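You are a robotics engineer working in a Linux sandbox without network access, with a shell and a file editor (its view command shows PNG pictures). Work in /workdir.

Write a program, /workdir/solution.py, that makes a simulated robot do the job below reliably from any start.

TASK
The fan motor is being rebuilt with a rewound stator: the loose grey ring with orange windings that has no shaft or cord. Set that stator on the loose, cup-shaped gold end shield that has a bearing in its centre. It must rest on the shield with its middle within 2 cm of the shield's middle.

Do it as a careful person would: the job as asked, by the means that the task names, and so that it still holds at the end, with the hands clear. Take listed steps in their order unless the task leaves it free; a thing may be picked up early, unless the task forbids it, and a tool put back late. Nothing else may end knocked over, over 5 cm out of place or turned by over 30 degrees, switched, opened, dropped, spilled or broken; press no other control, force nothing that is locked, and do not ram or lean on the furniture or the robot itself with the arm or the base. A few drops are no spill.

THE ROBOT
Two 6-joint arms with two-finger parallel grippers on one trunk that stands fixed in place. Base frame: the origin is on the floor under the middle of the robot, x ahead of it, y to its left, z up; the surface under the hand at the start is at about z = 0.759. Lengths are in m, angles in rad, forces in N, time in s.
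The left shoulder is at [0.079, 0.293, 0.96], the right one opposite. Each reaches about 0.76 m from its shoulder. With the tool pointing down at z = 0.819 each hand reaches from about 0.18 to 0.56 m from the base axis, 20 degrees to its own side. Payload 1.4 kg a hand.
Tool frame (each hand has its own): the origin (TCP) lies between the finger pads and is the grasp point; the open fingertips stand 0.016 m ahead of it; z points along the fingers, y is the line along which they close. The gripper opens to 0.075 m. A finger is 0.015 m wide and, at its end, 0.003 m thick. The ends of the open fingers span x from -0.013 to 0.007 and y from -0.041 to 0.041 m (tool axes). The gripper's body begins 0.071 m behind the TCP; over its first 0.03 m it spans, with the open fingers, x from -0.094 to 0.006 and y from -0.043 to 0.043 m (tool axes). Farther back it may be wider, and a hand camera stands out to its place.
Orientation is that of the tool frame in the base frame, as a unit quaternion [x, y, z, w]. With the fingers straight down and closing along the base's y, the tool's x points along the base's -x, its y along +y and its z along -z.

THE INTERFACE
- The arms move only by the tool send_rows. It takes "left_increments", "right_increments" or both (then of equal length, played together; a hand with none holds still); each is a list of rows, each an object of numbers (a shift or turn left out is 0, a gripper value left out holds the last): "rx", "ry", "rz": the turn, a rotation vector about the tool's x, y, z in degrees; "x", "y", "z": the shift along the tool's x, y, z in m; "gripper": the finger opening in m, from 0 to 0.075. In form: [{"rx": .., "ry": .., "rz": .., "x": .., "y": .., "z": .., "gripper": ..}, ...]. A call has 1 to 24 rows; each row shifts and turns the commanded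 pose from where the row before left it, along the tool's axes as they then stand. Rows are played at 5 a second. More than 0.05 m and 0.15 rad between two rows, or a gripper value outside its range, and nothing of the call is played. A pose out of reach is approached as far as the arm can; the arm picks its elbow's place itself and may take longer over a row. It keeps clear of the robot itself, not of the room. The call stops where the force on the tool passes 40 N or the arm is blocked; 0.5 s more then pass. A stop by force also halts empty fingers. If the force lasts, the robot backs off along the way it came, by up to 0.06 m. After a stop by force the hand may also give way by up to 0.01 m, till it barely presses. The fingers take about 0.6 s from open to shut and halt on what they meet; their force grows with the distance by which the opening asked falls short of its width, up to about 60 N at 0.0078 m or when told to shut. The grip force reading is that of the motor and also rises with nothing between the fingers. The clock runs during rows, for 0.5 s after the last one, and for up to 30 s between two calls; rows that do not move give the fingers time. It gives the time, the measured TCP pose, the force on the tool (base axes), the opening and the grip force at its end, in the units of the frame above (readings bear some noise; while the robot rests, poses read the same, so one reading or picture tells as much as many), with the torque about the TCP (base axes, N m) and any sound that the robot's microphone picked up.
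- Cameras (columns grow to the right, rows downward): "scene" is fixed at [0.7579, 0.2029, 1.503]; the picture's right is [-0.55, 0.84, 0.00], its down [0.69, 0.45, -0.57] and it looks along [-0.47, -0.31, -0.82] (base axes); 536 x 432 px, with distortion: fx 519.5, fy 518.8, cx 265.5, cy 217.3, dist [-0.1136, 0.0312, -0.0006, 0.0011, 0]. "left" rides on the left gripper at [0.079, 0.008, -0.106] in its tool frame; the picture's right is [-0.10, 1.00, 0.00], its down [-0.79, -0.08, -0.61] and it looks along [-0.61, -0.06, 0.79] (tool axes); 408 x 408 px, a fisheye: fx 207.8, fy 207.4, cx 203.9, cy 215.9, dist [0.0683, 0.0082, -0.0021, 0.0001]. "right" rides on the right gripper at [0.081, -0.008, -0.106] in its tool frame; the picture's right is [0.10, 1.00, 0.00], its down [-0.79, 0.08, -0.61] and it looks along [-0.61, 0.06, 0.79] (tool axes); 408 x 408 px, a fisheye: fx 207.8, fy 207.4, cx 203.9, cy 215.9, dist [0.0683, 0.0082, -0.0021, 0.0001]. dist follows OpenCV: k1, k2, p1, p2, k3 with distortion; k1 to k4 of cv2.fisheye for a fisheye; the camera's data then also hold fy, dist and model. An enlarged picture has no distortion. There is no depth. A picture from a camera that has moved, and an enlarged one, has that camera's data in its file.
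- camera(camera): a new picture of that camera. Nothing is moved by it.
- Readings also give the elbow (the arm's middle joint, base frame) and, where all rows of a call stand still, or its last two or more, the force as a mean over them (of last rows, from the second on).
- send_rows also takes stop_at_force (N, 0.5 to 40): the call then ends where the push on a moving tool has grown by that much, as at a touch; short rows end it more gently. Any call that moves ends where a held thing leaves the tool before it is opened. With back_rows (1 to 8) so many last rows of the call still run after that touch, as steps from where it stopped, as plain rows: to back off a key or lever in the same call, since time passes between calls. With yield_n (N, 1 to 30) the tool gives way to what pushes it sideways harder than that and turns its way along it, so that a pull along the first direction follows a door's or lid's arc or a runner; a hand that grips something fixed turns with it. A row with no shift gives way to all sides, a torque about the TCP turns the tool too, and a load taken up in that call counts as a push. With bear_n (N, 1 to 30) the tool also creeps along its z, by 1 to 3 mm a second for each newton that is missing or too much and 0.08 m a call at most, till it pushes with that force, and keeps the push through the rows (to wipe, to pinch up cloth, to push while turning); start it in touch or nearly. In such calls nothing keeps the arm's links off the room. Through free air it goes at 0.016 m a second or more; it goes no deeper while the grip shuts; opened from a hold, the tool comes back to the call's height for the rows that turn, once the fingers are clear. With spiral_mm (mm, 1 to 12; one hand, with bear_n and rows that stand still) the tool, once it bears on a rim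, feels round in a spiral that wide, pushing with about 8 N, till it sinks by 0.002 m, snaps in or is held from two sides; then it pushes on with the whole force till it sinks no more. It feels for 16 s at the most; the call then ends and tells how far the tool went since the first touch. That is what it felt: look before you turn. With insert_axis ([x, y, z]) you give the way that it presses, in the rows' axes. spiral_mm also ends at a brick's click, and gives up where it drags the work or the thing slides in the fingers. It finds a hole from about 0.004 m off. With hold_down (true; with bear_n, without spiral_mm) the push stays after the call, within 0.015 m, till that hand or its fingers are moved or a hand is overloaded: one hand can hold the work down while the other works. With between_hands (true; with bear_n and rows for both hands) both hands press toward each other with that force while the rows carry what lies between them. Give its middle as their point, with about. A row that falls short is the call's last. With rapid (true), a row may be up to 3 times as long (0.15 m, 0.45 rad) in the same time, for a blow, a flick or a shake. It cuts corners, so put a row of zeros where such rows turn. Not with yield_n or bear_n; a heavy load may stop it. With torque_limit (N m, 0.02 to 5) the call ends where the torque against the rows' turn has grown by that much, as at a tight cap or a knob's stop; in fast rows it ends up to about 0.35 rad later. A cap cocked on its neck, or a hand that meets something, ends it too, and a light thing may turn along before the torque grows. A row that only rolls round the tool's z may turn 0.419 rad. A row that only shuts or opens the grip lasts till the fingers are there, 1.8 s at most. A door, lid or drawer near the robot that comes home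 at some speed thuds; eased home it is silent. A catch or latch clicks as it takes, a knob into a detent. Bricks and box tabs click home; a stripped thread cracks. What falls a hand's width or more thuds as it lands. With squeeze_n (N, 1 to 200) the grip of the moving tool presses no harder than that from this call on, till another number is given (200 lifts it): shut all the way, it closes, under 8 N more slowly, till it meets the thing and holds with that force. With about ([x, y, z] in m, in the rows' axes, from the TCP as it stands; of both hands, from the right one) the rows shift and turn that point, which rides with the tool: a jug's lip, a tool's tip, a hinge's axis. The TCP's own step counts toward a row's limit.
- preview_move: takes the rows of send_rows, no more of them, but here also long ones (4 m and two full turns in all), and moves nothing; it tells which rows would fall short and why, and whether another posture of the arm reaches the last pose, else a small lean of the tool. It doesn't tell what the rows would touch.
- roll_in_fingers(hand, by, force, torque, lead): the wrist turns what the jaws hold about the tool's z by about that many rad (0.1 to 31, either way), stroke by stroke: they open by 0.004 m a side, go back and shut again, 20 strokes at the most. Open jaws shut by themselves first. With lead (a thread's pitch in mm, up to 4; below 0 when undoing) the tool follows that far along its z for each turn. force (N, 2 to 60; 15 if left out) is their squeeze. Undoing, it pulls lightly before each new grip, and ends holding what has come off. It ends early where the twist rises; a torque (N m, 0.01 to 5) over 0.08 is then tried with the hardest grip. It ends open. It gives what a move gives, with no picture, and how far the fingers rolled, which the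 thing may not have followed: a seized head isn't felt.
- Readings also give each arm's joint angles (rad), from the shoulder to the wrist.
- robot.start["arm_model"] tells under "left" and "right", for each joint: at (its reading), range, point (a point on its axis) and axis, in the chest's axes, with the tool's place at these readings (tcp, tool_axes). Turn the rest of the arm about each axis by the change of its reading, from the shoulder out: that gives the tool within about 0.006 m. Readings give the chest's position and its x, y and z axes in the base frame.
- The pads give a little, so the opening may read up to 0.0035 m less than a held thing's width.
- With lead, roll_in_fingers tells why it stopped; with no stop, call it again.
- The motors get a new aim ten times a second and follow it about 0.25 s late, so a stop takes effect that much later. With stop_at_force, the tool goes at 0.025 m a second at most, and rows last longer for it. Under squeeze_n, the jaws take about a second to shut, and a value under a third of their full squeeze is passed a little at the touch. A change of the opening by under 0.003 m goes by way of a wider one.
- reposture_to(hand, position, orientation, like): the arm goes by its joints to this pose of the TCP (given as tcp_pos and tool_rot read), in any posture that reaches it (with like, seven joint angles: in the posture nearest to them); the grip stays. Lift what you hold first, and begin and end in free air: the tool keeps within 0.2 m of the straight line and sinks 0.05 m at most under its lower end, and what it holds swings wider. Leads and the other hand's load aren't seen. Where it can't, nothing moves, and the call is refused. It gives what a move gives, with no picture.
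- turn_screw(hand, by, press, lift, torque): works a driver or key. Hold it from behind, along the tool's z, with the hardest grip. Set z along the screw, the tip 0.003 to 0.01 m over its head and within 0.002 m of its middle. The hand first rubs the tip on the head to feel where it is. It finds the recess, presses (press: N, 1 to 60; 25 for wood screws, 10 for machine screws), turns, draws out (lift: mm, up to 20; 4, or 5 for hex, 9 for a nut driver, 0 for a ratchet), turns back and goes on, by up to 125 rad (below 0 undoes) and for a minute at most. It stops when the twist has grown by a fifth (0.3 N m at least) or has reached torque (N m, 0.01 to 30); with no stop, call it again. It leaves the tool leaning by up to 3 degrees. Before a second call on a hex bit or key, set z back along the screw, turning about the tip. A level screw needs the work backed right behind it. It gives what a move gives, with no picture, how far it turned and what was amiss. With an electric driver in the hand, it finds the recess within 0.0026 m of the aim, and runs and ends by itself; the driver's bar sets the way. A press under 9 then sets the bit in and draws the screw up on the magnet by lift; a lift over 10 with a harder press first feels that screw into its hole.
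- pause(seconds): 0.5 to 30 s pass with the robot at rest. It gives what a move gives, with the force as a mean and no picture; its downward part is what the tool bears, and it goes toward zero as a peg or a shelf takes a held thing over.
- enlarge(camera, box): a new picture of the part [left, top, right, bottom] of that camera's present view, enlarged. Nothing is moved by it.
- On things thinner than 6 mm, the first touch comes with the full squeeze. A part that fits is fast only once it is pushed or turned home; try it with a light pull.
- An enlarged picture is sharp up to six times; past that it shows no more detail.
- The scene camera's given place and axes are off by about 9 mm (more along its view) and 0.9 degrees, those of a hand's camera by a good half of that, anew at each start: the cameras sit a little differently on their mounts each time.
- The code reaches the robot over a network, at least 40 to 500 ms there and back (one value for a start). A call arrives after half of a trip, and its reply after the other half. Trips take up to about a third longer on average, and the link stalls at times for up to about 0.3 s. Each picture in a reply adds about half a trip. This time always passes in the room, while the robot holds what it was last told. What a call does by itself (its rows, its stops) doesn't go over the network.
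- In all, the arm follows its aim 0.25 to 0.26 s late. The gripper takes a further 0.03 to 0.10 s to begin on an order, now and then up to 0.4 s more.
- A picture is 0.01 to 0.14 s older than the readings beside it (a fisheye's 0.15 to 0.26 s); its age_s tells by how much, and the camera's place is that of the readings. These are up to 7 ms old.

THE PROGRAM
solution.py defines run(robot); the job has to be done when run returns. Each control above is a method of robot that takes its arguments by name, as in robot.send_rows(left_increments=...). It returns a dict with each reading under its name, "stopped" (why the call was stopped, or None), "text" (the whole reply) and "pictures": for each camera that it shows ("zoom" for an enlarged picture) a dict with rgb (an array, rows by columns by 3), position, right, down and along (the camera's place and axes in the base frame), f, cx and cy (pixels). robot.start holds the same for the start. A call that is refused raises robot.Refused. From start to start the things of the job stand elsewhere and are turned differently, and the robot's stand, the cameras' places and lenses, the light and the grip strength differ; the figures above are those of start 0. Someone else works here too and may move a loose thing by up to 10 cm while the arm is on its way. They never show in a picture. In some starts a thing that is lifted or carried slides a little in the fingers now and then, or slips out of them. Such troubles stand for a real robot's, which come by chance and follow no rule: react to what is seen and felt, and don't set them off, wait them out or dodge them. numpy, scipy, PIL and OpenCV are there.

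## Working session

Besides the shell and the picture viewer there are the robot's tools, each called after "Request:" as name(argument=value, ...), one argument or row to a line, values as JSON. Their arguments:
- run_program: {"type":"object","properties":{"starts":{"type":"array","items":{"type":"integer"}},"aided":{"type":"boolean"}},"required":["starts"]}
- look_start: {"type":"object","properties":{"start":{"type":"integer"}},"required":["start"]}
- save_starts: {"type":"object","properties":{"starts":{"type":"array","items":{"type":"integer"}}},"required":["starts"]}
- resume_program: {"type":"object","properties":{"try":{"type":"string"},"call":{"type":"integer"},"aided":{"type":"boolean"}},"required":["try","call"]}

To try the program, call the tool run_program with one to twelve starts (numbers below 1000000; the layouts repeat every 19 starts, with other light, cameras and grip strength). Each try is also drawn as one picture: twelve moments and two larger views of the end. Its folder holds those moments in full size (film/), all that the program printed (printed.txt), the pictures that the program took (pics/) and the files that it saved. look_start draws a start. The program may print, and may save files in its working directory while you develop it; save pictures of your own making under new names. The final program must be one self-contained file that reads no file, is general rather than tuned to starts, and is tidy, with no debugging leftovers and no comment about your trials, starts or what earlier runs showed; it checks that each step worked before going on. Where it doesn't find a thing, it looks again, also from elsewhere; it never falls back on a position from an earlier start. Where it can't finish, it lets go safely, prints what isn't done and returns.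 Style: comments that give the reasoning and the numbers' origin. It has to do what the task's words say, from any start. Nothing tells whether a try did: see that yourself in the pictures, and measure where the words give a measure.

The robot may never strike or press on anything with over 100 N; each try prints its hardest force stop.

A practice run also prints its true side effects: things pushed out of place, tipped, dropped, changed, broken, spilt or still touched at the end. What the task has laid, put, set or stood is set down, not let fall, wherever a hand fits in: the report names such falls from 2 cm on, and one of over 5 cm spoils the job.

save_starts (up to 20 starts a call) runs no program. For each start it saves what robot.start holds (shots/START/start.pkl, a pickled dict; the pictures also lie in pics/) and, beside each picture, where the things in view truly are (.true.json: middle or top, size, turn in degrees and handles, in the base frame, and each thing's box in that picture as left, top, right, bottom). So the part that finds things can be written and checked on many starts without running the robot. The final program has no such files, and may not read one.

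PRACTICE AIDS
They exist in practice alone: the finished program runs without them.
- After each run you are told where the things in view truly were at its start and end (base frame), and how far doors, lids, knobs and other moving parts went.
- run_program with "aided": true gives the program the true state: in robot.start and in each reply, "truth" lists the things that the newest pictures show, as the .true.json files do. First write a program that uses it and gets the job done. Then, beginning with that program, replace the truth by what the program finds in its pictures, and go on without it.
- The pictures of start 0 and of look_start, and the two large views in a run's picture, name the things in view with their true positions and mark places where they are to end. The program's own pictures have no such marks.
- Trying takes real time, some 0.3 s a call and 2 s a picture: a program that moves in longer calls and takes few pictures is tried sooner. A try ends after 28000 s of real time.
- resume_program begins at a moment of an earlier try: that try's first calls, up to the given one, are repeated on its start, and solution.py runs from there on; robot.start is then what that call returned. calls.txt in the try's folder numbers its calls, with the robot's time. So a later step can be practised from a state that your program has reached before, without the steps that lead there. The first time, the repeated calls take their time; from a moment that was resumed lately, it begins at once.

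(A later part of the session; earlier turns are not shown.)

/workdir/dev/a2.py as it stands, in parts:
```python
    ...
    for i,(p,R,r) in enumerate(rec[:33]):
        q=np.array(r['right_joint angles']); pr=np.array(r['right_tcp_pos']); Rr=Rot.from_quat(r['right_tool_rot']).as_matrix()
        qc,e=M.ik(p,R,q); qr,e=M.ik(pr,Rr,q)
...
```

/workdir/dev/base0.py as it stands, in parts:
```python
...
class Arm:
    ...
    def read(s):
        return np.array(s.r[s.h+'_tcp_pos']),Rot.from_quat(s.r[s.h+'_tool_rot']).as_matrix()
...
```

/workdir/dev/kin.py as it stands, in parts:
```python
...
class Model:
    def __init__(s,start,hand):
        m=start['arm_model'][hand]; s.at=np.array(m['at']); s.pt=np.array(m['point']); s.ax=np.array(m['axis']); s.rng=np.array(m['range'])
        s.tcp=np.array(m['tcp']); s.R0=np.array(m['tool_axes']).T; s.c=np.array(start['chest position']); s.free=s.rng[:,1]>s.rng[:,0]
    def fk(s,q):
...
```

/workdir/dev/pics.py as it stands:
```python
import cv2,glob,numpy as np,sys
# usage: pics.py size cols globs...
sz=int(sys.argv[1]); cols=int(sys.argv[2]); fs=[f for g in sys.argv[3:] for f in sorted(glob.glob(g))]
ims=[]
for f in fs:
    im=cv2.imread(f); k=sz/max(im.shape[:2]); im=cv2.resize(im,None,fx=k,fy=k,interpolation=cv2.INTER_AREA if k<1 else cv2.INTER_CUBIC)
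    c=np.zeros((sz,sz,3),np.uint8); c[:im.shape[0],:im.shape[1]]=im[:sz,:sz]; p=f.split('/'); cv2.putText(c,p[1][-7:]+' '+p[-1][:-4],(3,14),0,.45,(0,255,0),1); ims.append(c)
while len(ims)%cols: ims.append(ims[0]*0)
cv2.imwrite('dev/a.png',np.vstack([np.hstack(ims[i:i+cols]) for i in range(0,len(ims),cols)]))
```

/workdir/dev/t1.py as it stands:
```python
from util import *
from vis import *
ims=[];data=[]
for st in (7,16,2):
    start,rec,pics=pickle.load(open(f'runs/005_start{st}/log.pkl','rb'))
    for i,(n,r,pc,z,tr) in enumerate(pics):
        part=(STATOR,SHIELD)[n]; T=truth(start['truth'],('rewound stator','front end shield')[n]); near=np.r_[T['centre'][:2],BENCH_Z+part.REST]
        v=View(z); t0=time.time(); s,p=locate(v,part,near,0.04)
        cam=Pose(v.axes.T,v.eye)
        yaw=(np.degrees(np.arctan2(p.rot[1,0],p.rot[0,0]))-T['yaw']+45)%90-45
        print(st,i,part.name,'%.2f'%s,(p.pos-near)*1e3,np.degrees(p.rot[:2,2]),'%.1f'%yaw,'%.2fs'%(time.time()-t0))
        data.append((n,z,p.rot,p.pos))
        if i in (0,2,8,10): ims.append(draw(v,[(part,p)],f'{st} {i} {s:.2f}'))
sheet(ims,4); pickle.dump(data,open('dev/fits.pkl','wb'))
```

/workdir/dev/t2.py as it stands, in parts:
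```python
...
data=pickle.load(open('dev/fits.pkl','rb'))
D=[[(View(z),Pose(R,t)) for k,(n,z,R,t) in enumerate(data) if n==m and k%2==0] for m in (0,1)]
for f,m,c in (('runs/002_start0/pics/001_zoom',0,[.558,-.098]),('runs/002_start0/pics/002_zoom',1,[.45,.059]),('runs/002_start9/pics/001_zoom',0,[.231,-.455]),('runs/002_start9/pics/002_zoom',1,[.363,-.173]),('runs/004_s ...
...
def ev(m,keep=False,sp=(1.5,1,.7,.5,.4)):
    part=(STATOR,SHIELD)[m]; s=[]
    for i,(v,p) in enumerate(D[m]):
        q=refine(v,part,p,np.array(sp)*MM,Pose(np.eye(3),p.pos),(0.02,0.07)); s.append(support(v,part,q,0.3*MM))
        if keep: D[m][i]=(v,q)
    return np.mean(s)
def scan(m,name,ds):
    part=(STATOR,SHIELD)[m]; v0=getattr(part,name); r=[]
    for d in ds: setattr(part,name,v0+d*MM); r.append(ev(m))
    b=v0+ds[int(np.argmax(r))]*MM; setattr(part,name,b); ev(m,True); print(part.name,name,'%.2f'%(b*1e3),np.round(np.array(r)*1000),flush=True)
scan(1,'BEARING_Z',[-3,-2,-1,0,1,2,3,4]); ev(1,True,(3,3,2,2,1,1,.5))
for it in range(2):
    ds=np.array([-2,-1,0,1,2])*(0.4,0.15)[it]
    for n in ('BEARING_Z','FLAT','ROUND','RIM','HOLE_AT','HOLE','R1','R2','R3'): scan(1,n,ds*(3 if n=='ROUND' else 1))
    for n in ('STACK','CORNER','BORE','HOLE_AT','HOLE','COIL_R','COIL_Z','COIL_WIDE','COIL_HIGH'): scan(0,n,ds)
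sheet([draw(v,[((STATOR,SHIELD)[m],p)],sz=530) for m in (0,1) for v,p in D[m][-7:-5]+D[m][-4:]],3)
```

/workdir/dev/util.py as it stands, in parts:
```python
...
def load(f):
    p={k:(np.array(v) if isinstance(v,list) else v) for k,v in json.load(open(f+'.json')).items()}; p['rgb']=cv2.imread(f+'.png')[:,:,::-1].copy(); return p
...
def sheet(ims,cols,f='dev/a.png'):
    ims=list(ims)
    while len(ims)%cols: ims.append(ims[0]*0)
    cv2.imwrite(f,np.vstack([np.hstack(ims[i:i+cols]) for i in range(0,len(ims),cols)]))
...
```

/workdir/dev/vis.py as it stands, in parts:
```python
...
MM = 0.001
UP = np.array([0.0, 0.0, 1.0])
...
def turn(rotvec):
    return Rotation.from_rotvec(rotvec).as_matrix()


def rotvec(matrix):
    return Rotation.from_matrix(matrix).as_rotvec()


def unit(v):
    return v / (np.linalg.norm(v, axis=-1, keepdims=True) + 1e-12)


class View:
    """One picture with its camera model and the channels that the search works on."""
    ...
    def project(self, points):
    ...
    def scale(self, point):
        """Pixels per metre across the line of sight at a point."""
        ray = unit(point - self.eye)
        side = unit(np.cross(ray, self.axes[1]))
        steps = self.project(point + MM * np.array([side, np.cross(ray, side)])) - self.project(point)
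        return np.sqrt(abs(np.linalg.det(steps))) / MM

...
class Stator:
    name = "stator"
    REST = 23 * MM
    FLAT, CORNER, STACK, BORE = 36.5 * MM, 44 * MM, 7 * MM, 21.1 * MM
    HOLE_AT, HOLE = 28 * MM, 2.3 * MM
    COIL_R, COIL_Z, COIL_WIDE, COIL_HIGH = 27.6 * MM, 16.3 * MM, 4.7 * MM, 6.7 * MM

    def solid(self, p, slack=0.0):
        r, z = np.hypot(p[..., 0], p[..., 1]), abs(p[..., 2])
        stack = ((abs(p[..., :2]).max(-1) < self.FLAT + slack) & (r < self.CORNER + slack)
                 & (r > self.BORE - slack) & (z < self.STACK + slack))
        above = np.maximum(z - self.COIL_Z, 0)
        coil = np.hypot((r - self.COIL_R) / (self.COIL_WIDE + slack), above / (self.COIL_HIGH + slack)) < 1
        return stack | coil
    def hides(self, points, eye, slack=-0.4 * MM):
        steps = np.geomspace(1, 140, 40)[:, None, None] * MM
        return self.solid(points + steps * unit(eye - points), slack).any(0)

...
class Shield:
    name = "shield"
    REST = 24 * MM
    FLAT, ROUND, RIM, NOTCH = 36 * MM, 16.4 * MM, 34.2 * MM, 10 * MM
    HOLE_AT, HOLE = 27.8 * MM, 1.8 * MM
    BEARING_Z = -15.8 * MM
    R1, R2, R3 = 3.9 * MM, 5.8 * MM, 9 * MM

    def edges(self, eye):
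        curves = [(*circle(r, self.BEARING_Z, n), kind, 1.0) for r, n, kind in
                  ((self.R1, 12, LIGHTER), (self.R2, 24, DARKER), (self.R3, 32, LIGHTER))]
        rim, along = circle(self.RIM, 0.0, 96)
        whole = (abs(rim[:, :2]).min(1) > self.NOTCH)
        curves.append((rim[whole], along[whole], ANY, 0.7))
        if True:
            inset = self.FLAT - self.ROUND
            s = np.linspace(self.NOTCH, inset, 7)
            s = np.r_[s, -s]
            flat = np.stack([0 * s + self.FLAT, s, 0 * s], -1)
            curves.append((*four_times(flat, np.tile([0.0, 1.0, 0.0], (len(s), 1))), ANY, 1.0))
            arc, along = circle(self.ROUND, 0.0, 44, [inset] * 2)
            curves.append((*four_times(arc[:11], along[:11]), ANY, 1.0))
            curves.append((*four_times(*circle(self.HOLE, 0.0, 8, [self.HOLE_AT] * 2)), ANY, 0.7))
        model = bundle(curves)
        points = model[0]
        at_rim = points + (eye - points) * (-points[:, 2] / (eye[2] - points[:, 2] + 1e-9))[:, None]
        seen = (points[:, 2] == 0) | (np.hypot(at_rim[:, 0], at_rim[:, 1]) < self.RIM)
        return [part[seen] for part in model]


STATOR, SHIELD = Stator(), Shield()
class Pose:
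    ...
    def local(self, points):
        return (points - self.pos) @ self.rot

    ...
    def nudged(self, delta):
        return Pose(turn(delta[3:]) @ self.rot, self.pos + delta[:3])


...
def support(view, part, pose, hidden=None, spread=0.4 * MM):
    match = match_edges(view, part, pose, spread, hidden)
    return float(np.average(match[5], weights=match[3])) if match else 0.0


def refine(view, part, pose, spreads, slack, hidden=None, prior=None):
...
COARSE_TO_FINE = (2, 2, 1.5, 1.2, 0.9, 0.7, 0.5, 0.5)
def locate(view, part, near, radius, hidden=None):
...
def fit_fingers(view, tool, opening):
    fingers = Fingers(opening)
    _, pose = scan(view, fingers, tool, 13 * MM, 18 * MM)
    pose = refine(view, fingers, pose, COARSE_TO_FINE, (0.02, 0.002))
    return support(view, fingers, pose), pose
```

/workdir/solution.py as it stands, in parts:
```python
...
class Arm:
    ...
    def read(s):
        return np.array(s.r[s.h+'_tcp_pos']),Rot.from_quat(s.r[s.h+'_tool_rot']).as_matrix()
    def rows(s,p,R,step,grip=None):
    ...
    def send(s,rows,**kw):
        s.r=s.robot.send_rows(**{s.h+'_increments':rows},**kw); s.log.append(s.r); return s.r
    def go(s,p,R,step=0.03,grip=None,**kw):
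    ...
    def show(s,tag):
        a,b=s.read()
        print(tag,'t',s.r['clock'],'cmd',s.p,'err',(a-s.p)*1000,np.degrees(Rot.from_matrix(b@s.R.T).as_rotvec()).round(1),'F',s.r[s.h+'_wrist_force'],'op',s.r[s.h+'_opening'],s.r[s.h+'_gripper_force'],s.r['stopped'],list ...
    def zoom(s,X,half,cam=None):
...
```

View /workdir/dev/a.png

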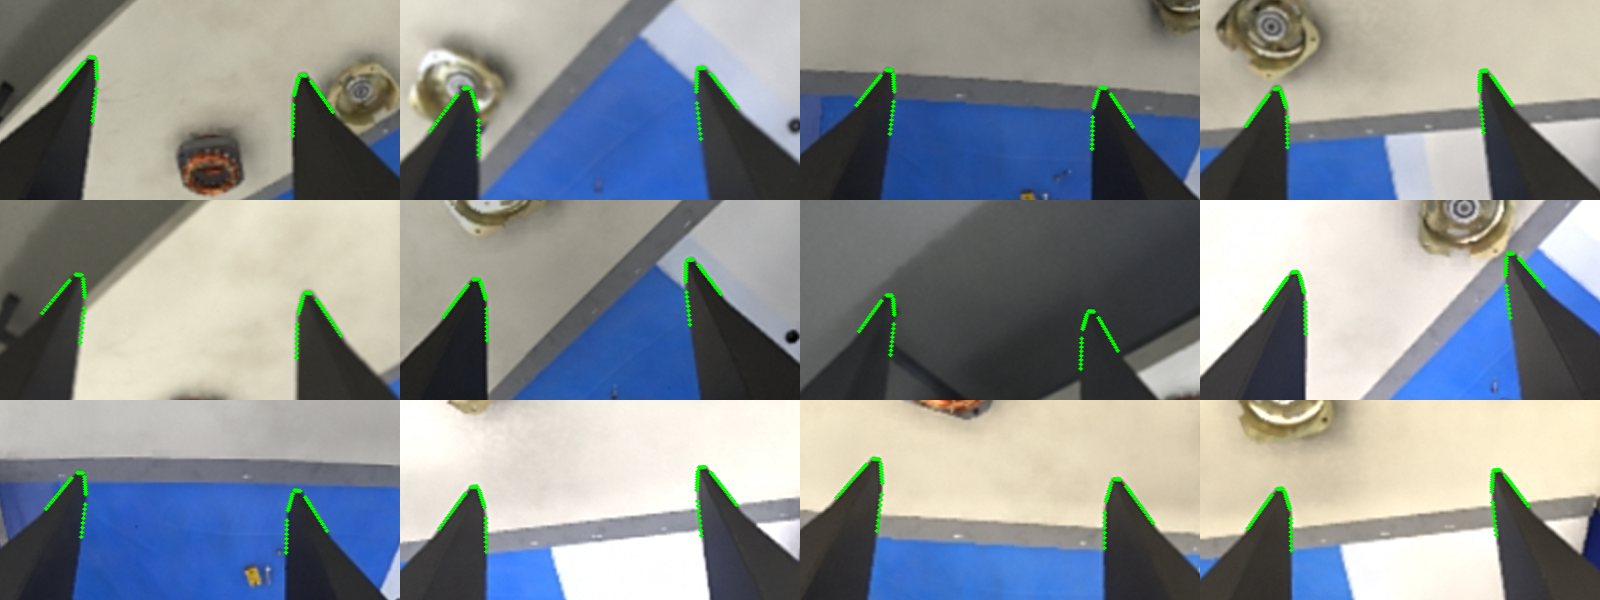

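```bash
cd /workdir; python3 - <<'E'
s=open('dev/t2.py').read()
s=s.replace("q=refine(v,part,p,np.array(sp)*MM,Pose(np.eye(3),p.pos),(0.02,0.07)); s.append(support(v,part,q,0.3*MM))","q=refine(v,part,p,sp,(0.02,0.07)); s.append(support(v,part,q,None,0.3*MM))")
s=s.replace("scan(1,'BEARING_Z',[-3,-2,-1,0,1,2,3,4]); ev(1,True,(3,3,2,2,1,1,.5))","").replace("scan(","pscan(").replace("(0.4,0.15)","(0.25,0.1)").replace("'HOLE_AT','HOLE','R1'","'HOLE','R1'").replace(",'COIL_R','COIL_Z','COIL_WIDE','COIL_HIGH'",",'COIL_R','COIL_WIDE'")
s=s.replace("Pose(R,t)) for","locate(View(z),(STATOR,SHIELD)[m],t,0.03)[1]) for")
s=s[:s.index("sheet(")]
open('dev/t2.py','w').write(s)
E
python3 dev/t1.py | awk 'NR%2==1'; python3 dev/t2.py | tail -15
```

```text
7 0 stator 0.60 [-8.8 13.   3.4] [ 2.8 -1.8] -4.5 0.49s
7 2 stator 0.47 [-6.4 11.8  3.4] [ 3.1 -2. ] -4.3 0.52s
7 4 stator 0.61 [-9.9 13.   3.6] [ 3.1 -1.8] -4.2 0.41s
7 6 stator 0.63 [-7.2 13.7  4.9] [ 2.8 -1.8] -4.4 0.34s
7 8 shield 0.63 [-14.1  -9.6   3.6] [3.1 0.7] -4.0 0.24s
7 10 shield 0.68 [-10.8  -9.1   2.9] [3.5 0.6] -4.3 0.19s
7 12 shield 0.68 [-13.  -10.6   3. ] [3.4 0.7] -4.2 0.16s
7 14 shield 0.65 [-12.6  -8.7   4.6] [3.1 0.6] -4.6 0.14s
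16 0 stator 0.50 [ 9.2 12.1 -0.2] [-2.3  0.7] 2.4 0.38s
16 2 stator 0.53 [ 6.  13.3 -0.3] [-2.4  0.6] 2.4 0.44s
16 4 stator 0.52 [ 8.1 13.7  1. ] [-2.4  0.4] 2.4 0.53s
16 6 stator 0.50 [ 9.4 10.2 -0.9] [-2.3  0.5] 2.2 0.45s
16 8 shield 0.67 [ 2.  20.2 10.1] [-3.1 -1.2] 2.1 0.21s
16 10 shield 0.67 [-0.8 18.9  9.4] [-2.9 -1.2] 1.9 0.18s
16 12 shield 0.66 [-1.  20.9 11.1] [-3.1 -1.4] 2.1 0.22s
16 14 shield 0.68 [ 2.9 18.5  9.6] [-3.  -1.3] 1.9 0.19s
2 0 stator 0.51 [ -5.2 -18.7  -4.4] [2.6 3.4] 2.8 0.50s
2 2 stator 0.53 [ -3.3 -14.9  -4.9] [2.7 3.6] 2.7 0.44s
2 4 stator 0.53 [ -3.6 -13.5  -3.1] [2.6 3.4] 3.0 0.47s
2 6 stator 0.53 [ -3.2 -17.8  -2.7] [2.6 3.6] 2.7 0.49s
2 8 shield 0.58 [  5.1 -22.8   3.8] [-0.1  2.3] 3.3 0.19s
2 10 shield 0.64 [  6.2 -18.3   3.4] [0.7 3.4] 3.4 0.21s
2 12 shield 0.62 [  6.  -18.4   5.3] [0.7 3.2] 3.5 0.17s
2 14 shield 0.62 [  8.4 -22.1   5.3] [0.9 3.5] 3.3 0.13s
shield BEARING_Z -15.70 [634. 638. 639. 639. 636.]
shield FLAT 35.90 [638. 643. 639. 628. 612.]
shield ROUND 16.10 [639. 645. 643. 637. 629.]
shield RIM 34.30 [627. 637. 645. 647. 641.]
shield HOLE 1.80 [639. 644. 647. 646. 642.]
shield R1 3.80 [647. 648. 646. 643. 637.]
shield R2 5.80 [635. 644. 648. 641. 633.]
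shield R3 9.00 [631. 642. 648. 641. 630.]
stator STACK 7.00 [511. 516. 518. 516. 509.]
stator CORNER 44.00 [517. 517. 517. 514. 509.]
stator BORE 21.20 [507. 514. 518. 518. 516.]
stator HOLE_AT 27.90 [509. 519. 518. 509. 490.]
stator HOLE 2.20 [514. 522. 519. 504. 482.]
stator COIL_R 27.40 [524. 523. 521. 521. 520.]
stator COIL_WIDE 4.35 [522. 524. 524. 523. 520.]
```

```bash
cd /workdir; python3 - <<'E'
import sys; sys.path.insert(0,'dev')
from util import *
from vis import *
from scipy.optimize import least_squares
def tri(obs):
    V=[(View(pickle.load(open(f'shots/{i}/start.pkl','rb'))['pictures']['scene']),uv) for i,uv in obs]
    r=least_squares(lambda X:np.hstack([v.project(X)-uv for v,uv in V]),[.1,-.4,.9]); print(r.x*1e3,r.fun)
tri([(10,(146,153)),(12,(39,172)),(1,(307,375)),(7,(110,262)),(8,(149,121))])
tri([(10,(151,183)),(12,(45,186)),(7,(120,290)),(8,(150,146))])
E
sed -i 's/27.6 \* MM, 16.3 \* MM, 4.7 \* MM/27.4 * MM, 16.3 * MM, 4.5 * MM/; s/28 \* MM, 2.3 \* MM/28 * MM, 2.25 * MM/; s/21.1 \* MM/21.2 * MM/; s/36 \* MM, 16.4 \* MM, 34.2 \* MM/35.9 * MM, 16.1 * MM, 34.3 * MM/; s/-15.8 \* MM/-15.7 * MM/' dev/vis.py
cat > dev/arm.py <<'E'


class GiveUp(Exception):
    pass


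def tool_axes(yaw, lean):
    return turn(UP * yaw) @ turn([0, np.pi - lean, 0])


class Arm:
    FRICTION = np.array([3.0, 8.0, 6.0, 5.0, 4.0, 4.0]) * 1e-3

    def __init__(self, robot, hand):
        self.robot, self.hand, self.reading = robot, hand, robot.start
        model = robot.start["arm_model"][hand]
        limits = np.array(model["range"])
        self.free = limits[:, 1] > limits[:, 0]
        self.limits = limits[self.free]
        self.home, self.points, self.axes = (np.array(model[k])[self.free] for k in ("at", "point", "axis"))
        self.chest = Pose(np.array(robot.start["chest axes"]).T, robot.start["chest position"])
        self.home_tool = Pose(np.array(model["tool_axes"]).T, model["tcp"])
        self.base = self.chest(self.points[0])
        self.aim = self.tool
        self.way = np.zeros(6)

    @property
    def tool(self):
        quat = self.reading[self.hand + "_tool_rot"]
        return Pose(Rotation.from_quat(quat).as_matrix(), self.reading[self.hand + "_tcp_pos"])

    @property
    def joints(self):
        return np.array(self.reading[self.hand + "_joint angles"])[self.free]

    @property
    def opening(self):
        return self.reading[self.hand + "_opening"]

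    def forward(self, joints):
        pose, axes, points = self.chest, [], []
        for rot, axis, point in zip(turn(self.axes * (joints - self.home)[:, None]), self.axes, self.points):
            axes.append(pose.rot @ axis)
            points.append(pose(point))
            pose = pose * Pose(rot, point - rot @ point)
        tool = pose * self.home_tool
        return tool, np.hstack([np.cross(axes, tool.pos - np.array(points)), axes]).T

    def inverse(self, goal, joints=None):
        joints = self.home if joints is None else joints
        weights = np.array([1, 1, 1, 0.2, 0.2, 0.2])
        for _ in range(25):
            tool, jacobian = self.forward(joints)
            miss = weights * difference(goal, tool)
            if np.linalg.norm(miss) < 0.1 * MM:
                return joints
            jacobian = weights[:, None] * jacobian
            step = np.linalg.solve(jacobian.T @ jacobian + 1e-4 * np.eye(6), jacobian.T @ miss)
            joints = np.clip(joints + step / max(1, abs(step).max() / 0.4), *self.limits.T)
        return None

    def send(self, rows, **options):
        self.reading = self.robot.send_rows(**{self.hand + "_increments": rows}, **options)
        return self.reading["stopped"]

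    def shift_aim(self, goal, speed, **options):
        delta = difference(goal, self.aim)
        steps = max(np.linalg.norm(delta[:3]) / (speed / 5), np.linalg.norm(delta[3:]) / 0.1)
        count = int(np.ceil(steps))
        shares = np.ones(max(count, 1))
        if count > 2:
            shares = np.r_[0.4, shares, 0.4]
        aims = [self.aim.nudged(delta * s) for s in np.cumsum(np.r_[0, shares]) / shares.sum()]
        for first in range(0, len(shares), 24):
            part = aims[first:first + 25]
            rows = []
            for before, after in zip(part, part[1:]):
                step = before.inverse() * after
                values = np.r_[step.pos, np.degrees(rotvec(step.rot))]
                rows.append(dict(zip(("x", "y", "z", "rx", "ry", "rz"), values.tolist())))
            stopped = self.send(rows, **options)
            self.aim = part[-1]
            if stopped or np.linalg.norm(self.tool.pos - self.aim.pos) > 0.04:
                log("STOP", stopped, self.reading["text"])
                self.aim = self.tool
                return False
        return True

    def move(self, goal, speed=0.12, within=None, tries=5, **options):
        for attempt in range(tries if within else 1):
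            before = self.joints
            miss = difference(goal, self.tool)
            if attempt and np.linalg.norm(miss[:3]) < within and np.linalg.norm(miss[3:]) < 0.02:
                break
            target = self.inverse(goal, before)
            if target is None:
                log("no IK", goal.pos)
                return False
            needed = target - self.inverse(self.tool, before) if self.inverse(self.tool, before) is not None else target - before
            way = np.where(abs(needed) > 0.0015, np.sign(needed), self.way)
            extra = self.forward(target)[1] @ ((way - self.way) * self.FRICTION)
            aimed = self.inverse(self.aim, before)
            lag = difference(self.aim, self.tool)
            lag = self.forward(target)[1] @ np.clip(np.linalg.lstsq(self.forward(before)[1], lag, rcond=0.003)[0], -0.06, 0.06)
            self.way = way
            if not self.shift_aim(goal.nudged(lag + extra), speed, **options):
                return False
            left = difference(goal, self.tool)
            log("   move", attempt, "t", self.reading["clock"], "miss", left[:3] * 1e3, np.degrees(left[3:]), "lag", difference(self.aim, self.tool)[:3] * 1e3, "F", self.reading[self.hand + "_wrist_force"], "op", self.opening)
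        return True

    def grip(self, opening, **options):
        self.send([{"gripper": opening}, {}], **options)
        log("   grip", self.opening, self.reading[self.hand + "_gripper_force"], self.reading["stopped"], "F", self.reading[self.hand + "_wrist_force"], "lag", difference(self.aim, self.tool)[:3] * 1e3)

    def fold(self):
        joints = np.r_[self.joints[0], -0.85, 2.15, 1.3, np.pi / 2, 0.0]
        tool = self.forward(joints)[0]
        like = np.zeros(len(self.free))
        like[self.free] = joints
        self.reading = self.robot.reposture_to(hand=self.hand, position=tool.pos.tolist(),
                                               orientation=Rotation.from_matrix(tool.rot).as_quat().tolist(), like=like.tolist())
        self.aim = tool
        log("fold", self.joints, self.reading["stopped"])


def difference(goal, pose):
    return np.r_[goal.pos - pose.pos, rotvec(goal.rot @ pose.rot.T)]
E
cat > dev/e4.py <<'E'

import pickle
np.set_printoptions(precision=1, suppress=True, linewidth=200)
log = print
def truth(r, n):
    return [t for t in r['truth'] if t['name'] == n][0]

def run(robot):
    A = Arm(robot, 'right'); L = Arm(robot, 'left')
    L.fold()
    S = np.array(truth(robot.start, 'rewound stator')['centre']); H = np.array(truth(robot.start, 'front end shield')['centre']) + [0, 0, 0.012]
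    def polar(X):
        d = X[:2] - A.base[:2]; return np.linalg.norm(d), np.arctan2(d[1], d[0])
    lean = np.radians(np.interp(max(polar(S)[0], polar(H)[0]), [0.2, 0.3, 0.45, 0.62], [0, 15, 20, 43]))
    mount = np.zeros(3)
    def zoom(X, half):
        pic = robot.camera(camera='right')['pictures']['right']; v = View(pic, A.tool.rot @ mount)
        u = v.project(X); h = half * v.scale(X)
        r = robot.enlarge(camera='right', box=[int(max(0, u[0] - h)), int(max(0, u[1] - h)), int(min(408, u[0] + h)), int(min(408, u[1] + h))])
        log('      truth', [(t['centre'], t['yaw'], t['tilt']) for t in r['truth'] if t['name'] in ('rewound stator', 'front end shield')])
        return View(r['pictures']['zoom'], A.tool.rot @ mount)
    def level(p):
        c = np.cross(p.rot[:, 2], UP); r = turn(unit(c) * np.arcsin(np.linalg.norm(c))); t = A.tool.pos
        return Pose(r, t - r @ t)
    R = tool_axes(polar(S)[1], lean)
    A.move(Pose(R, S + UP * 0.13))
    v = zoom(A.tool(np.array([0, 0, 0.01])), 0.062); sc, p = fit_fingers(v, A.tool, A.opening); mount = -A.tool.local(p.pos); log('mount', sc, mount * 1e3)
    v = zoom(S, 0.085); sc, p = locate(v, STATOR, S, 0.04); E = level(p); log('stator', sc, (p.pos - S) * 1e3, np.degrees(p.rot[:2, 2]), ((E * p).pos - S) * 1e3)
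    tip = np.array([6, 0, 16]) * MM
    # the grasp: the low corner of the fingertip 2 mm over the stack, the pad's chord centred at the coil's equator
    up = 7.3 * MM
    back = 0.5 * (up * np.tan(lean) - min(up / max(np.tan(lean), 1e-3), 10.6 * MM * np.cos(lean) + (up - 10.6 * MM * np.sin(lean)) * np.tan(0.7 - lean)))
    fwd = unit(R[:, 2] * [1, 1, 0] - R[:, 0] * [1, 1, 0])
    off = UP * 9 * MM + fwd * back - R @ tip
    log('off', off * 1e3, back * 1e3)
    for h in (0.03, 0.0):
        A.move(Pose(E.rot.T @ R, (E * p).pos + off + UP * h), 0.05, 1.5 * MM)
        pred = level_inv = Pose(E.rot.T, A.tool.pos - E.rot.T @ A.tool.pos) * (E * p)
        v = zoom(pred.pos, 0.062); q = refine(v, STATOR, scan(v, STATOR, pred, 6 * MM, 6 * MM)[1], COARSE_TO_FINE, (0.02, 0.05)); sc = support(v, STATOR, q)
        log('stator', sc, 'vs pred', (q.pos - pred.pos) * 1e3, np.degrees(rotvec(q.rot @ pred.rot.T))); p = q; E = level(p)
        log('   tool-goal', (A.tool.pos - (E * p).pos - off) * 1e3, np.degrees(rotvec(E.rot @ A.tool.rot @ R.T)))
    A.grip(0.0)
    def inhand(g):
        pred = A.tool * g; v = zoom(pred.pos, 0.065); q = refine(v, STATOR, scan(v, STATOR, pred, 6 * MM, 6 * MM)[1], COARSE_TO_FINE, (0.02, 0.05))
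        log('held', support(v, STATOR, q), (q.pos - pred.pos) * 1e3, np.degrees(rotvec(q.rot @ pred.rot.T)), A.opening); return A.tool.inverse() * q
    g = inhand(A.tool.inverse() * p)
    A.move(A.tool.nudged(np.r_[0, 0, 0.05, 0, 0, 0]), 0.05, 4 * MM); g = inhand(g)
    yawH = polar(H)[1]; RH = turn(UP * (yawH - polar(S)[1])) @ A.tool.rot
    A.move(Pose(RH, H + UP * 0.07 - RH @ g.pos), 0.1, 4 * MM); g = inhand(g)
    for h in (0.032, 0.006):
        held = A.tool * g; v = zoom(H if h > 0.03 else pred.pos + UP * 0.01, 0.08)
        hid = lambda X: STATOR.hides(held.local(X), held.local(v.eye), 1.5 * MM)
        if h > 0.03: sc, q = locate(v, SHIELD, H, 0.04, hid)
        else:
            q = refine(v, SHIELD, scan(v, SHIELD, pred, 6 * MM, 6 * MM, hid)[1], COARSE_TO_FINE, (0.02, 0.02), hid); sc = support(v, SHIELD, q, hid)
        E = level(q); Q = E * q; log('shield', sc, (Q.pos - H) * 1e3, np.degrees(q.rot[:2, 2]), 'stator on it', (E(held.pos) - Q.pos) * 1e3, np.degrees((E * held).rot[:2, 2]))
        c = np.cross((E * held).rot[:, 2], UP); fix = turn(c)
        rot = E.rot.T @ fix @ E.rot @ A.tool.rot
        A.move(Pose(rot, Q.pos + UP * h - E.rot @ rot @ g.pos), 0.04, 1.2 * MM if h > 0.03 else None)
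        pred = Pose(E.rot.T, A.tool.pos - E.rot.T @ A.tool.pos) * Q
        g = inhand(g)
    for k in range(5):
        A.shift_aim(A.aim.nudged(np.r_[0, 0, -0.004, 0, 0, 0]), 0.02); log('down', A.tool.pos * 1e3, difference(A.aim, A.tool)[:3] * 1e3, A.reading['right_wrist_force'])
    g = inhand(g)
    A.grip(0.075); inhand(g)
    A.move(A.tool.nudged(np.r_[0, 0, 0.08, 0, 0, 0]), 0.05)
    zoom(H, 0.07)
E
cat dev/vis.py dev/arm.py dev/e4.py > solution.py
```

```text
[ 139.2 -441.5  882.1] [-16.4  -2.6  -7.1 -14.4 -12.9  -9.7  -4.2 -16.3 -11.1  56.2]
[ 156.7 -428.3  847.7] [-12.5 -12.4  -0.5 -13.5   1.9 -20.6  -6.4  51.7]
```

Request:
run_program(
  starts=[1,12],
  aided=true,
)

```text
start 1: the program ran to its end; ended at 55 s after 50 calls; force stops 0; side effects: none; picture: runs/008_start1/film.png
truly, at the start (base frame, m): rewound stator middle [0.268, -0.387, 0.782], turned 124.0 degrees; front end shield middle [0.309, -0.171, 0.771], turned -149.0 degrees; long self-tapping screw middle [0.529, -0.241, 0.763], turned -154.0 degrees; plain yoke clamp middle [0.568, -0.271, 0.763], turned 22.0 degrees; motor screw middle [0.569, -0.253, 0.763], turned 93.0 degrees; lead ends middle [0.664, -0.418, 0.761], turned -90.0 degrees; worn bearing middle [0.627, -0.058, 0.763], turned -90.0 degrees; left front guard clip middle [0.648, 0.042, 0.838], turned to 90.0 degrees (shut 0.0, open 90.0); cross-head screwdriver middle [0.705, -0.422, 0.771], turned 43.0 degrees; green motor lead middle [0.716, -0.354, 0.768]
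truly, at the end (base frame, m): rewound stator middle [0.333, -0.179, 0.806], turned 174.0 degrees; front end shield middle [0.311, -0.169, 0.771], turned -149.0 degrees; long self-tapping screw middle [0.529, -0.241, 0.763], turned -154.0 degrees; motor screw middle [0.569, -0.253, 0.763], turned 93.0 degrees; plain yoke clamp middle [0.568, -0.271, 0.763], turned 22.0 degrees; worn bearing middle [0.627, -0.058, 0.763], turned -90.0 degrees; left front guard clip middle [0.648, 0.042, 0.838], turned to 90.0 degrees (shut 0.0, open 90.0); motor cover middle [0.714, -0.014, 0.865], turned -3.0 degrees; lead ends middle [0.664, -0.418, 0.761], turned -90.0 degrees; right front guard clip middle [0.754, -0.128, 0.815], turned to 90.0 degrees (shut 0.0, open 90.0); green motor lead middle [0.716, -0.354, 0.768]; motor cowl middle [0.75, -0.045, 0.815], turned -95.0 degrees
truly, parts that move: left front guard clip turns from 0 (shut) to 90 (open) degrees: 90 at the start, 90 to 90 on the way, 90 at the end; right front guard clip turns from 0 (shut) to 90 (open) degrees: 90 at the start, 90 to 90 on the way, 90 at the end
 -7.0] op 0.063
   move 1 t 22.9 miss [-0.1 -0.7 -1.1] [-0.  -0.1  0. ] lag [ 6.3 -3.1  7.3] F [-1.0, -0.4, -5.2] op 0.063
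      truth [([0.268, -0.385, 0.833], 124.0, 0), ([0.309, -0.171, 0.771], -149.0, 0)]
held 0.5422698135239623 [ 0.4 -0.  -0.1] [ 0.1 -0.   0.1] 0.063
   move 0 t 27.7 miss [-0.2  2.4  1.3] [ 0.1 -0.1  0.4] lag [4.6 4.4 5.8] F [-3.0, -1.4, -3.6] op 0.063
      truth [([0.306, -0.182, 0.849], 174.0, 1), ([0.309, -0.171, 0.771], -149.0, 0)]
held 0.5178923954252752 [ 0.1 -0.4 -0. ] [-0.1 -0.1 -0.2] 0.063
      truth [([0.306, -0.182, 0.849], 174.0, 1), ([0.309, -0.171, 0.771], -149.0, 0)]
shield 0.26228652415538367 [27.7 -2.8 -4.2] [1.4 1.1] stator on it [-26.8   0.4  73. ] [-3.4 -1.2]
   move 0 t 32.6 miss [-1.5 -2.6 -0.7] [-0.6  0.5 -0.2] lag [6.5 2.3 4.7] F [-2.7, -0.8, -2.8] op 0.063
   move 1 t 33.6 miss [ 0.7  1.2 -0.3] [ 0.3 -0.2 -0.1] lag [5.6 1.3 4.4] F [-2.1, 0.4, -5.2] op 0.063
   move 2 t 34.7 miss [-0.8 -0.4  0. ] [-0.   0.1 -0.1] lag [2.2 1.6 1.9] F [-0.7, -0.1, -1.4] op 0.063
      truth [([0.334, -0.181, 0.809], 174.0, 4), ([0.309, -0.171, 0.771], -149.0, 0)]
held 0.4865567112434785 [ 0.3  0.  -0.1] [0.1 0.1 0.1] 0.063
      truth [([0.334, -0.181, 0.809], 174.0, 4), ([0.309, -0.171, 0.771], -149.0, 0)]
shield 0.3206316635212234 [28.2  1.5  3.8] [1.4 1.2] stator on it [ 0.5 -3.9 23.9] [-0.  -0.2]
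   move 0 t 38.7 miss [ -1.4   0.7 -14.4] [-0.1  0.6 -0.2] lag [  0.7   2.9 -12.6] F [-0.3, -1.9, 10.0] op 0.063
      truth [([0.335, -0.179, 0.807], 174.0, 3), ([0.31, -0.17, 0.773], -149.0, 3)]
held 0.4970817774643255 [-0.4 -0.1 -0. ] [-0.1 -0.1 -0. ] 0.063
down [ 336.2 -171.2  832.8] [  0.4   2.5 -16.3] [-1.9, -3.2, 11.8]
down [ 336.3 -171.2  832.3] [  0.3   2.5 -19.8] [-1.7, -3.4, 14.9]
down [ 336.6 -170.9  832.1] [ -0.    2.2 -23.6] [-2.7, -3.8, 16.8]
down [ 337.  -170.6  831.4] [ -0.4   1.9 -26.9] [-2.6, -2.8, 20.1]
down [ 337.4 -170.6  831.1] [ -0.8   1.9 -30.6] [-3.4, -3.2, 22.9]
      truth [([0.337, -0.178, 0.807], 174.0, 3), ([0.312, -0.169, 0.772], -149.0, 3)]
held 0.48847963655951804 [0.4 0.4 0.4] [0.5 0.2 0.2] 0.063
   grip 0.0751 0.0 None F [0.7, 1.5, 0.6] lag [  1.8   4.2 -33.2]
      truth [([0.333, -0.179, 0.806], 174.0, 0), ([0.311, -0.169, 0.771], -149.0, 0)]
held 0.4692737197029416 [-0.6 -0.2 -1.8] [ 2.3 -2.3 -0.2] 0.0751
   move 0 t 54.2 miss [ 5.7  0.2 26.8] [ 1.4 -2.4  0.2] lag [2.2 1.9 4.4] F [-2.7, -3.6, -3.0] op 0.0751
      truth [([0.333, -0.179, 0.806], 174.0, 0), ([0.311, -0.169, 0.771], -149.0, 0)]

start 12: the program ran to its end; ended at 52 s after 51 calls; force stops 0; side effects: none; picture: runs/008_start12/film.png
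truly, at the start (base frame, m): rewound stator middle [0.62, -0.037, 0.782], turned 9.0 degrees; front end shield middle [0.39, 0.035, 0.771], turned 50.0 degrees; left front guard clip middle [0.534, 0.453, 0.838], turned to 90.0 degrees (shut 0.0, open 90.0); worn bearing middle [0.59, 0.367, 0.763], turned -45.0 degrees; motor screw middle [0.687, 0.188, 0.763], turned 138.0 degrees; plain yoke clamp middle [0.699, 0.175, 0.763], turned 67.0 degrees
truly, at the end (base frame, m): rewound stator middle [0.407, 0.051, 0.806], turned 30.0 degrees; front end shield middle [0.392, 0.036, 0.771], turned 52.0 degrees; long self-tapping screw middle [0.65, 0.169, 0.763], turned -109.0 degrees; motor screw middle [0.687, 0.188, 0.763], turned 138.0 degrees; plain yoke clamp middle [0.699, 0.175, 0.763], turned 67.0 degrees; worn bearing middle [0.59, 0.367, 0.763], turned -45.0 degrees; left front guard clip middle [0.534, 0.453, 0.838], turned to 90.0 degrees (shut 0.0, open 90.0); fibre spacer middle [0.767, 0.251, 0.761], turned -70.0 degrees
truly, parts that move: left front guard clip turns from 0 (shut) to 90 (open) degrees: 90 at the start, 90 to 90 on the way, 90 at the end; rotor shaft turns from 0 (shut) to 360 (open) degrees: 0 at the start, 0 to 0 on the way, 0 at the end; meter switch turns from 0 (shut) to 90 (open) degrees: 0 at the start, 0 to 0 on the way, 0 at the end
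-4.4  4.2  2.8] F [4.1, 4.3, -6.0] op 0.0615
   move 2 t 33.6 miss [1.7 0.4 0.4] [-0.1 -0.1  0.1] lag [-1.2  6.2  5.9] F [-2.3, -4.0, -5.1] op 0.0615
   move 3 t 34.6 miss [ 0.   1.  -0.2] [-0.1 -0.1  0.2] lag [-1.1  4.6 -1.6] F [1.5, 2.4, -4.9] op 0.0615
      truth [([0.388, 0.035, 0.815], 29.0, 1), ([0.39, 0.035, 0.771], 50.0, 0)]
held 0.5870065067695502 [ 0.1 -0.2  0. ] [-0.  -0.2  0.1] 0.0615
      truth [([0.388, 0.035, 0.815], 29.0, 1), ([0.39, 0.035, 0.771], 50.0, 0)]
shield 0.630368116401685 [0.9 9.9 9.3] [-3.1  0.1] stator on it [-1.6 -0.3 31.7] [ 0.  -0.1]
   move 0 t 38.3 miss [ -7.3  -9.1 -15.8] [-2.   1.7 -0.4] lag [ -9.9  -6.3 -20.3] F [-1.0, -0.4, 2.0] op 0.0615
      truth [([0.398, 0.045, 0.806], 30.0, 2), ([0.392, 0.036, 0.771], 51.0, 0)]
held 0.603620377066771 [0.  0.1 0.3] [0.  0.2 0. ] 0.0615
down [395.8  50.9 838.1] [-11.4  -7.3 -24.3] [-1.5, -0.2, 1.6]
down [397.5  52.6 838. ] [-13.1  -9.  -28.2] [-2.0, -1.7, 3.7]
down [399.6  54.2 838.1] [-15.2 -10.6 -32.3] [-1.8, -1.0, 4.4]
STOP None clock: 43.9
left_tcp_pos: [0.1665, 0.2332, 1.0287]
left_tool_rot: [0.269, 0.927, -0.071, 0.251]
left_wrist_force: [-0.4, -0.3, 0.7]
left_ft_torque: [0.03, 0.04, 0.08]
left_opening: 0.0751
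left_gripper_force: 0.0
left_joint angles: [0.564, -0.846, 0.0, 2.147, 1.312, 1.573, -0.002]
left_elbow: [-0.0895, 0.3965, 1.1372]
right_tcp_pos: [0.4006, 0.0551, 0.8379]
right_tool_rot: [-0.36, 0.834, 0.148, 0.391]
right_wrist_force: [-3.4, -2.3, 6.6]
right_ft_torque: [-0.36, 0.16, -0.15]
right_opening: 0.0615
right_gripper_force: 52.7
right_joint angles: [0.82, 0.501, 0.0, 2.019, -0.239, 1.607, -0.014]
right_elbow: [0.1613, -0.1909, 1.1924]
right joints allow a turn about the tool's z of: [2.094, -2.094]
chest position: [-0.0002, 0.0001, 0.96]
chest axes: [[1.0, 0.0, 0.0002], [0.0, 1.0, 0.0001], [-0.0002, -0.0001, 1.0]]
down [400.6  55.1 837.9] [0. 0. 0.] [-3.4, -2.3, 6.6]
down [400.8  55.4 837.7] [-0.2 -0.3 -3.8] [-4.5, -2.4, 8.3]
      truth [([0.406, 0.052, 0.807], 30.0, 4), ([0.392, 0.036, 0.771], 52.0, 0)]
held 0.5909137310436113 [-0.1  0.1 -0.3] [-0.4  0.1 -0.1] 0.0615
   grip 0.075 0.1 None F [-1.1, -1.0, 2.6] lag [-6.7 -5.5 -2.5]
      truth [([0.407, 0.052, 0.806], 30.0, 0), ([0.392, 0.036, 0.771], 52.0, 0)]
held 0.3849690634467449 [-8.8 -3.7  2.7] [-2.1  2.2  2.2] 0.075
   move 0 t 51.4 miss [ 5.3  6.7 11.9] [ 1.3 -1.2  0. ] lag [-0.2  2.4 19.8] F [-0.8, -0.2, -2.2] op 0.075
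      truth [([0.407, 0.051, 0.806], 30.0, 0), ([0.392, 0.036, 0.771], 52.0, 0)]
```

```bash
cd /workdir; cut -c1-170 runs/008_start12/printed.txt | head -42;  cut -c1-170 runs/008_start1/printed.txt | head -22 | grep -v move; python3 dev/pics.py 400 4 'runs/008_start1/pics/0[2-5]*zoom.png' 'runs/008_start12/pics/0[2-5]*zoom.png'
```

```text
fold [ 0.6 -0.8  2.1  1.3  1.6  0. ] None
   move 0 t 5.6 miss [ 0.1  0.9 -2.8] [0.3 0.3 0.5] lag [ 2.9 -0.8 -4.6] F [-6.4, -2.4, -1.7] op 0.0751
      truth [([0.62, -0.037, 0.782], 9.0, 0), ([0.39, 0.035, 0.771], 50.0, 0)]
mount 0.8197048095838628 [-4.2  1.7 15. ]
      truth [([0.62, -0.037, 0.782], 9.0, 0), ([0.39, 0.035, 0.771], 50.0, 0)]
stator 0.5132608920951396 [7.3 2.6 5.2] [-2.6  1.3] [1.5 5.4 5.1]
off [-6.3 -3.  24.8] -0.5014565884062894
   move 0 t 10.7 miss [-0.1 -1.   0.7] [-0.6 -0.2 -0.4] lag [-2.1 -0.  -8.5] F [4.4, 2.3, 1.1] op 0.0751
      truth [([0.62, -0.037, 0.782], 9.0, 0), ([0.39, 0.035, 0.771], 50.0, 0)]
stator 0.5676551282851022 vs pred [-2.3  4.   0.6] [-0.4 -0.1 -0.3]
   tool-goal [ 2.4 -3.3 28.5] [1.  0.2 0.4]
   move 0 t 13.3 miss [2.4 1.3 0.7] [ 0.2 -0.4  0.1] lag [-0.2  1.4 -7.8] F [-5.4, -3.8, 1.8] op 0.0751
   move 1 t 14.3 miss [-2.2 -0.6 -1.3] [ 0.   0.4 -0.1] lag [ 0.2  3.3 -4.7] F [-6.6, -3.4, 1.5] op 0.0751
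   move 2 t 15.3 miss [-1.  -1.1  0. ] [-0.2  0.2 -0.1] lag [-1.9  2.   0.4] F [3.3, 1.4, 0.0] op 0.0751
      truth [([0.62, -0.037, 0.782], 9.0, 0), ([0.39, 0.035, 0.771], 50.0, 0)]
stator 0.5867418954274073 vs pred [-0.1  0.3  0.6] [ 0.3 -0.1 -0. ]
   tool-goal [ 1.1  0.9 -0.6] [-0.1 -0.1  0.1]
   grip 0.0615 52.6 None F [4.6, 1.4, 0.3] lag [-1.9  1.8  0.2]
      truth [([0.62, -0.037, 0.782], 9.0, 0), ([0.39, 0.035, 0.771], 50.0, 0)]
held 0.5858077363002857 [-0.4  0.8  0.2] [-0.1 -0.2  0. ] 0.0615
STOP None clock: 20.8
left_tcp_pos: [0.1664, 0.2334, 1.0293]
left_tool_rot: [0.269, 0.927, -0.071, 0.252]
left_wrist_force: [-0.4, -1.6, 2.1]
left_ft_torque: [0.07, 0.04, 0.05]
left_opening: 0.0751
left_gripper_force: 0.1
left_joint angles: [0.564, -0.846, 0.0, 2.145, 1.314, 1.573, -0.002]
left_elbow: [-0.0895, 0.3965, 1.1372]
right_tcp_pos: [0.5975, -0.0371, 0.8257]
right_tool_rot: [-0.215, 0.918, 0.051, 0.33]
right_wrist_force: [1.1, -0.2, -6.5]
right_ft_torque: [0.01, -0.08, -0.01]
right_opening: 0.0615
right_gripper_force: 52.6
right_joint angles: [0.471, 0.976, 0.0, 1.107, 0.379, 1.625, -0.009]
right_elbow: [0.2713, -0.1917, 1.1083]
right joints allow a turn about the tool's z of: [2.094, -2.094]
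chest position: [0.0, 0.0001, 0.96]
chest axes: [[1.0, 0.0, -0.0001], [0.0, 1.0, 0.0], [0.0001, 0.0, 1.0]]
      truth [([0.6, -0.046, 0.793], 9.0, 6), ([0.39, 0.035, 0.771], 50.0, 0)]
held 0.5956899696549045 [ 0.4 -0.3  0.1] [-0.1 -0.1 -0.1] 0.0615
fold [ 0.9 -0.8  2.1  1.3  1.5 -0. ] None
      truth [([0.268, -0.387, 0.782], 124.0, 0), ([0.309, -0.171, 0.771], -149.0, 0)]
mount 0.8002430475901128 [ 1.6  1.3 -2. ]
      truth [([0.268, -0.387, 0.782], 124.0, 0), ([0.309, -0.171, 0.771], -149.0, 0)]
stator 0.48890582691001944 [ 4.1 -8.1  1.4] [-1.4  1.2] [ 0.9 -5.3  1.2]
off [-3.   1.2 25.9] -5.755314961856408
      truth [([0.268, -0.387, 0.782], 124.0, 0), ([0.309, -0.171, 0.771], -149.0, 0)]
stator 0.5361984918000553 vs pred [ 0.1  0.8 -0.3] [-0.2 -0.2  0.3]
   tool-goal [ 0.6 -0.4 30.9] [0.2 0.2 0. ]
      truth [([0.268, -0.387, 0.782], 124.0, 0), ([0.309, -0.171, 0.771], -149.0, 0)]
stator 0.49748268378391647 vs pred [-0.3 -0.2 -0.1] [-0.1  0.1 -0.1]
   tool-goal [ 0.6  0.5 -0.1] [ 0.2 -0.3  0.1]
   grip 0.063 57.8 None F [2.9, -4.0, -0.2] lag [-0.3  0.7  1. ]
      truth [([0.268, -0.386, 0.782], 124.0, 0), ([0.309, -0.171, 0.771], -149.0, 0)]
held 0.47986759519397537 [0.2 1.  0.2] [ 0. -0.  0.] 0.063
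```

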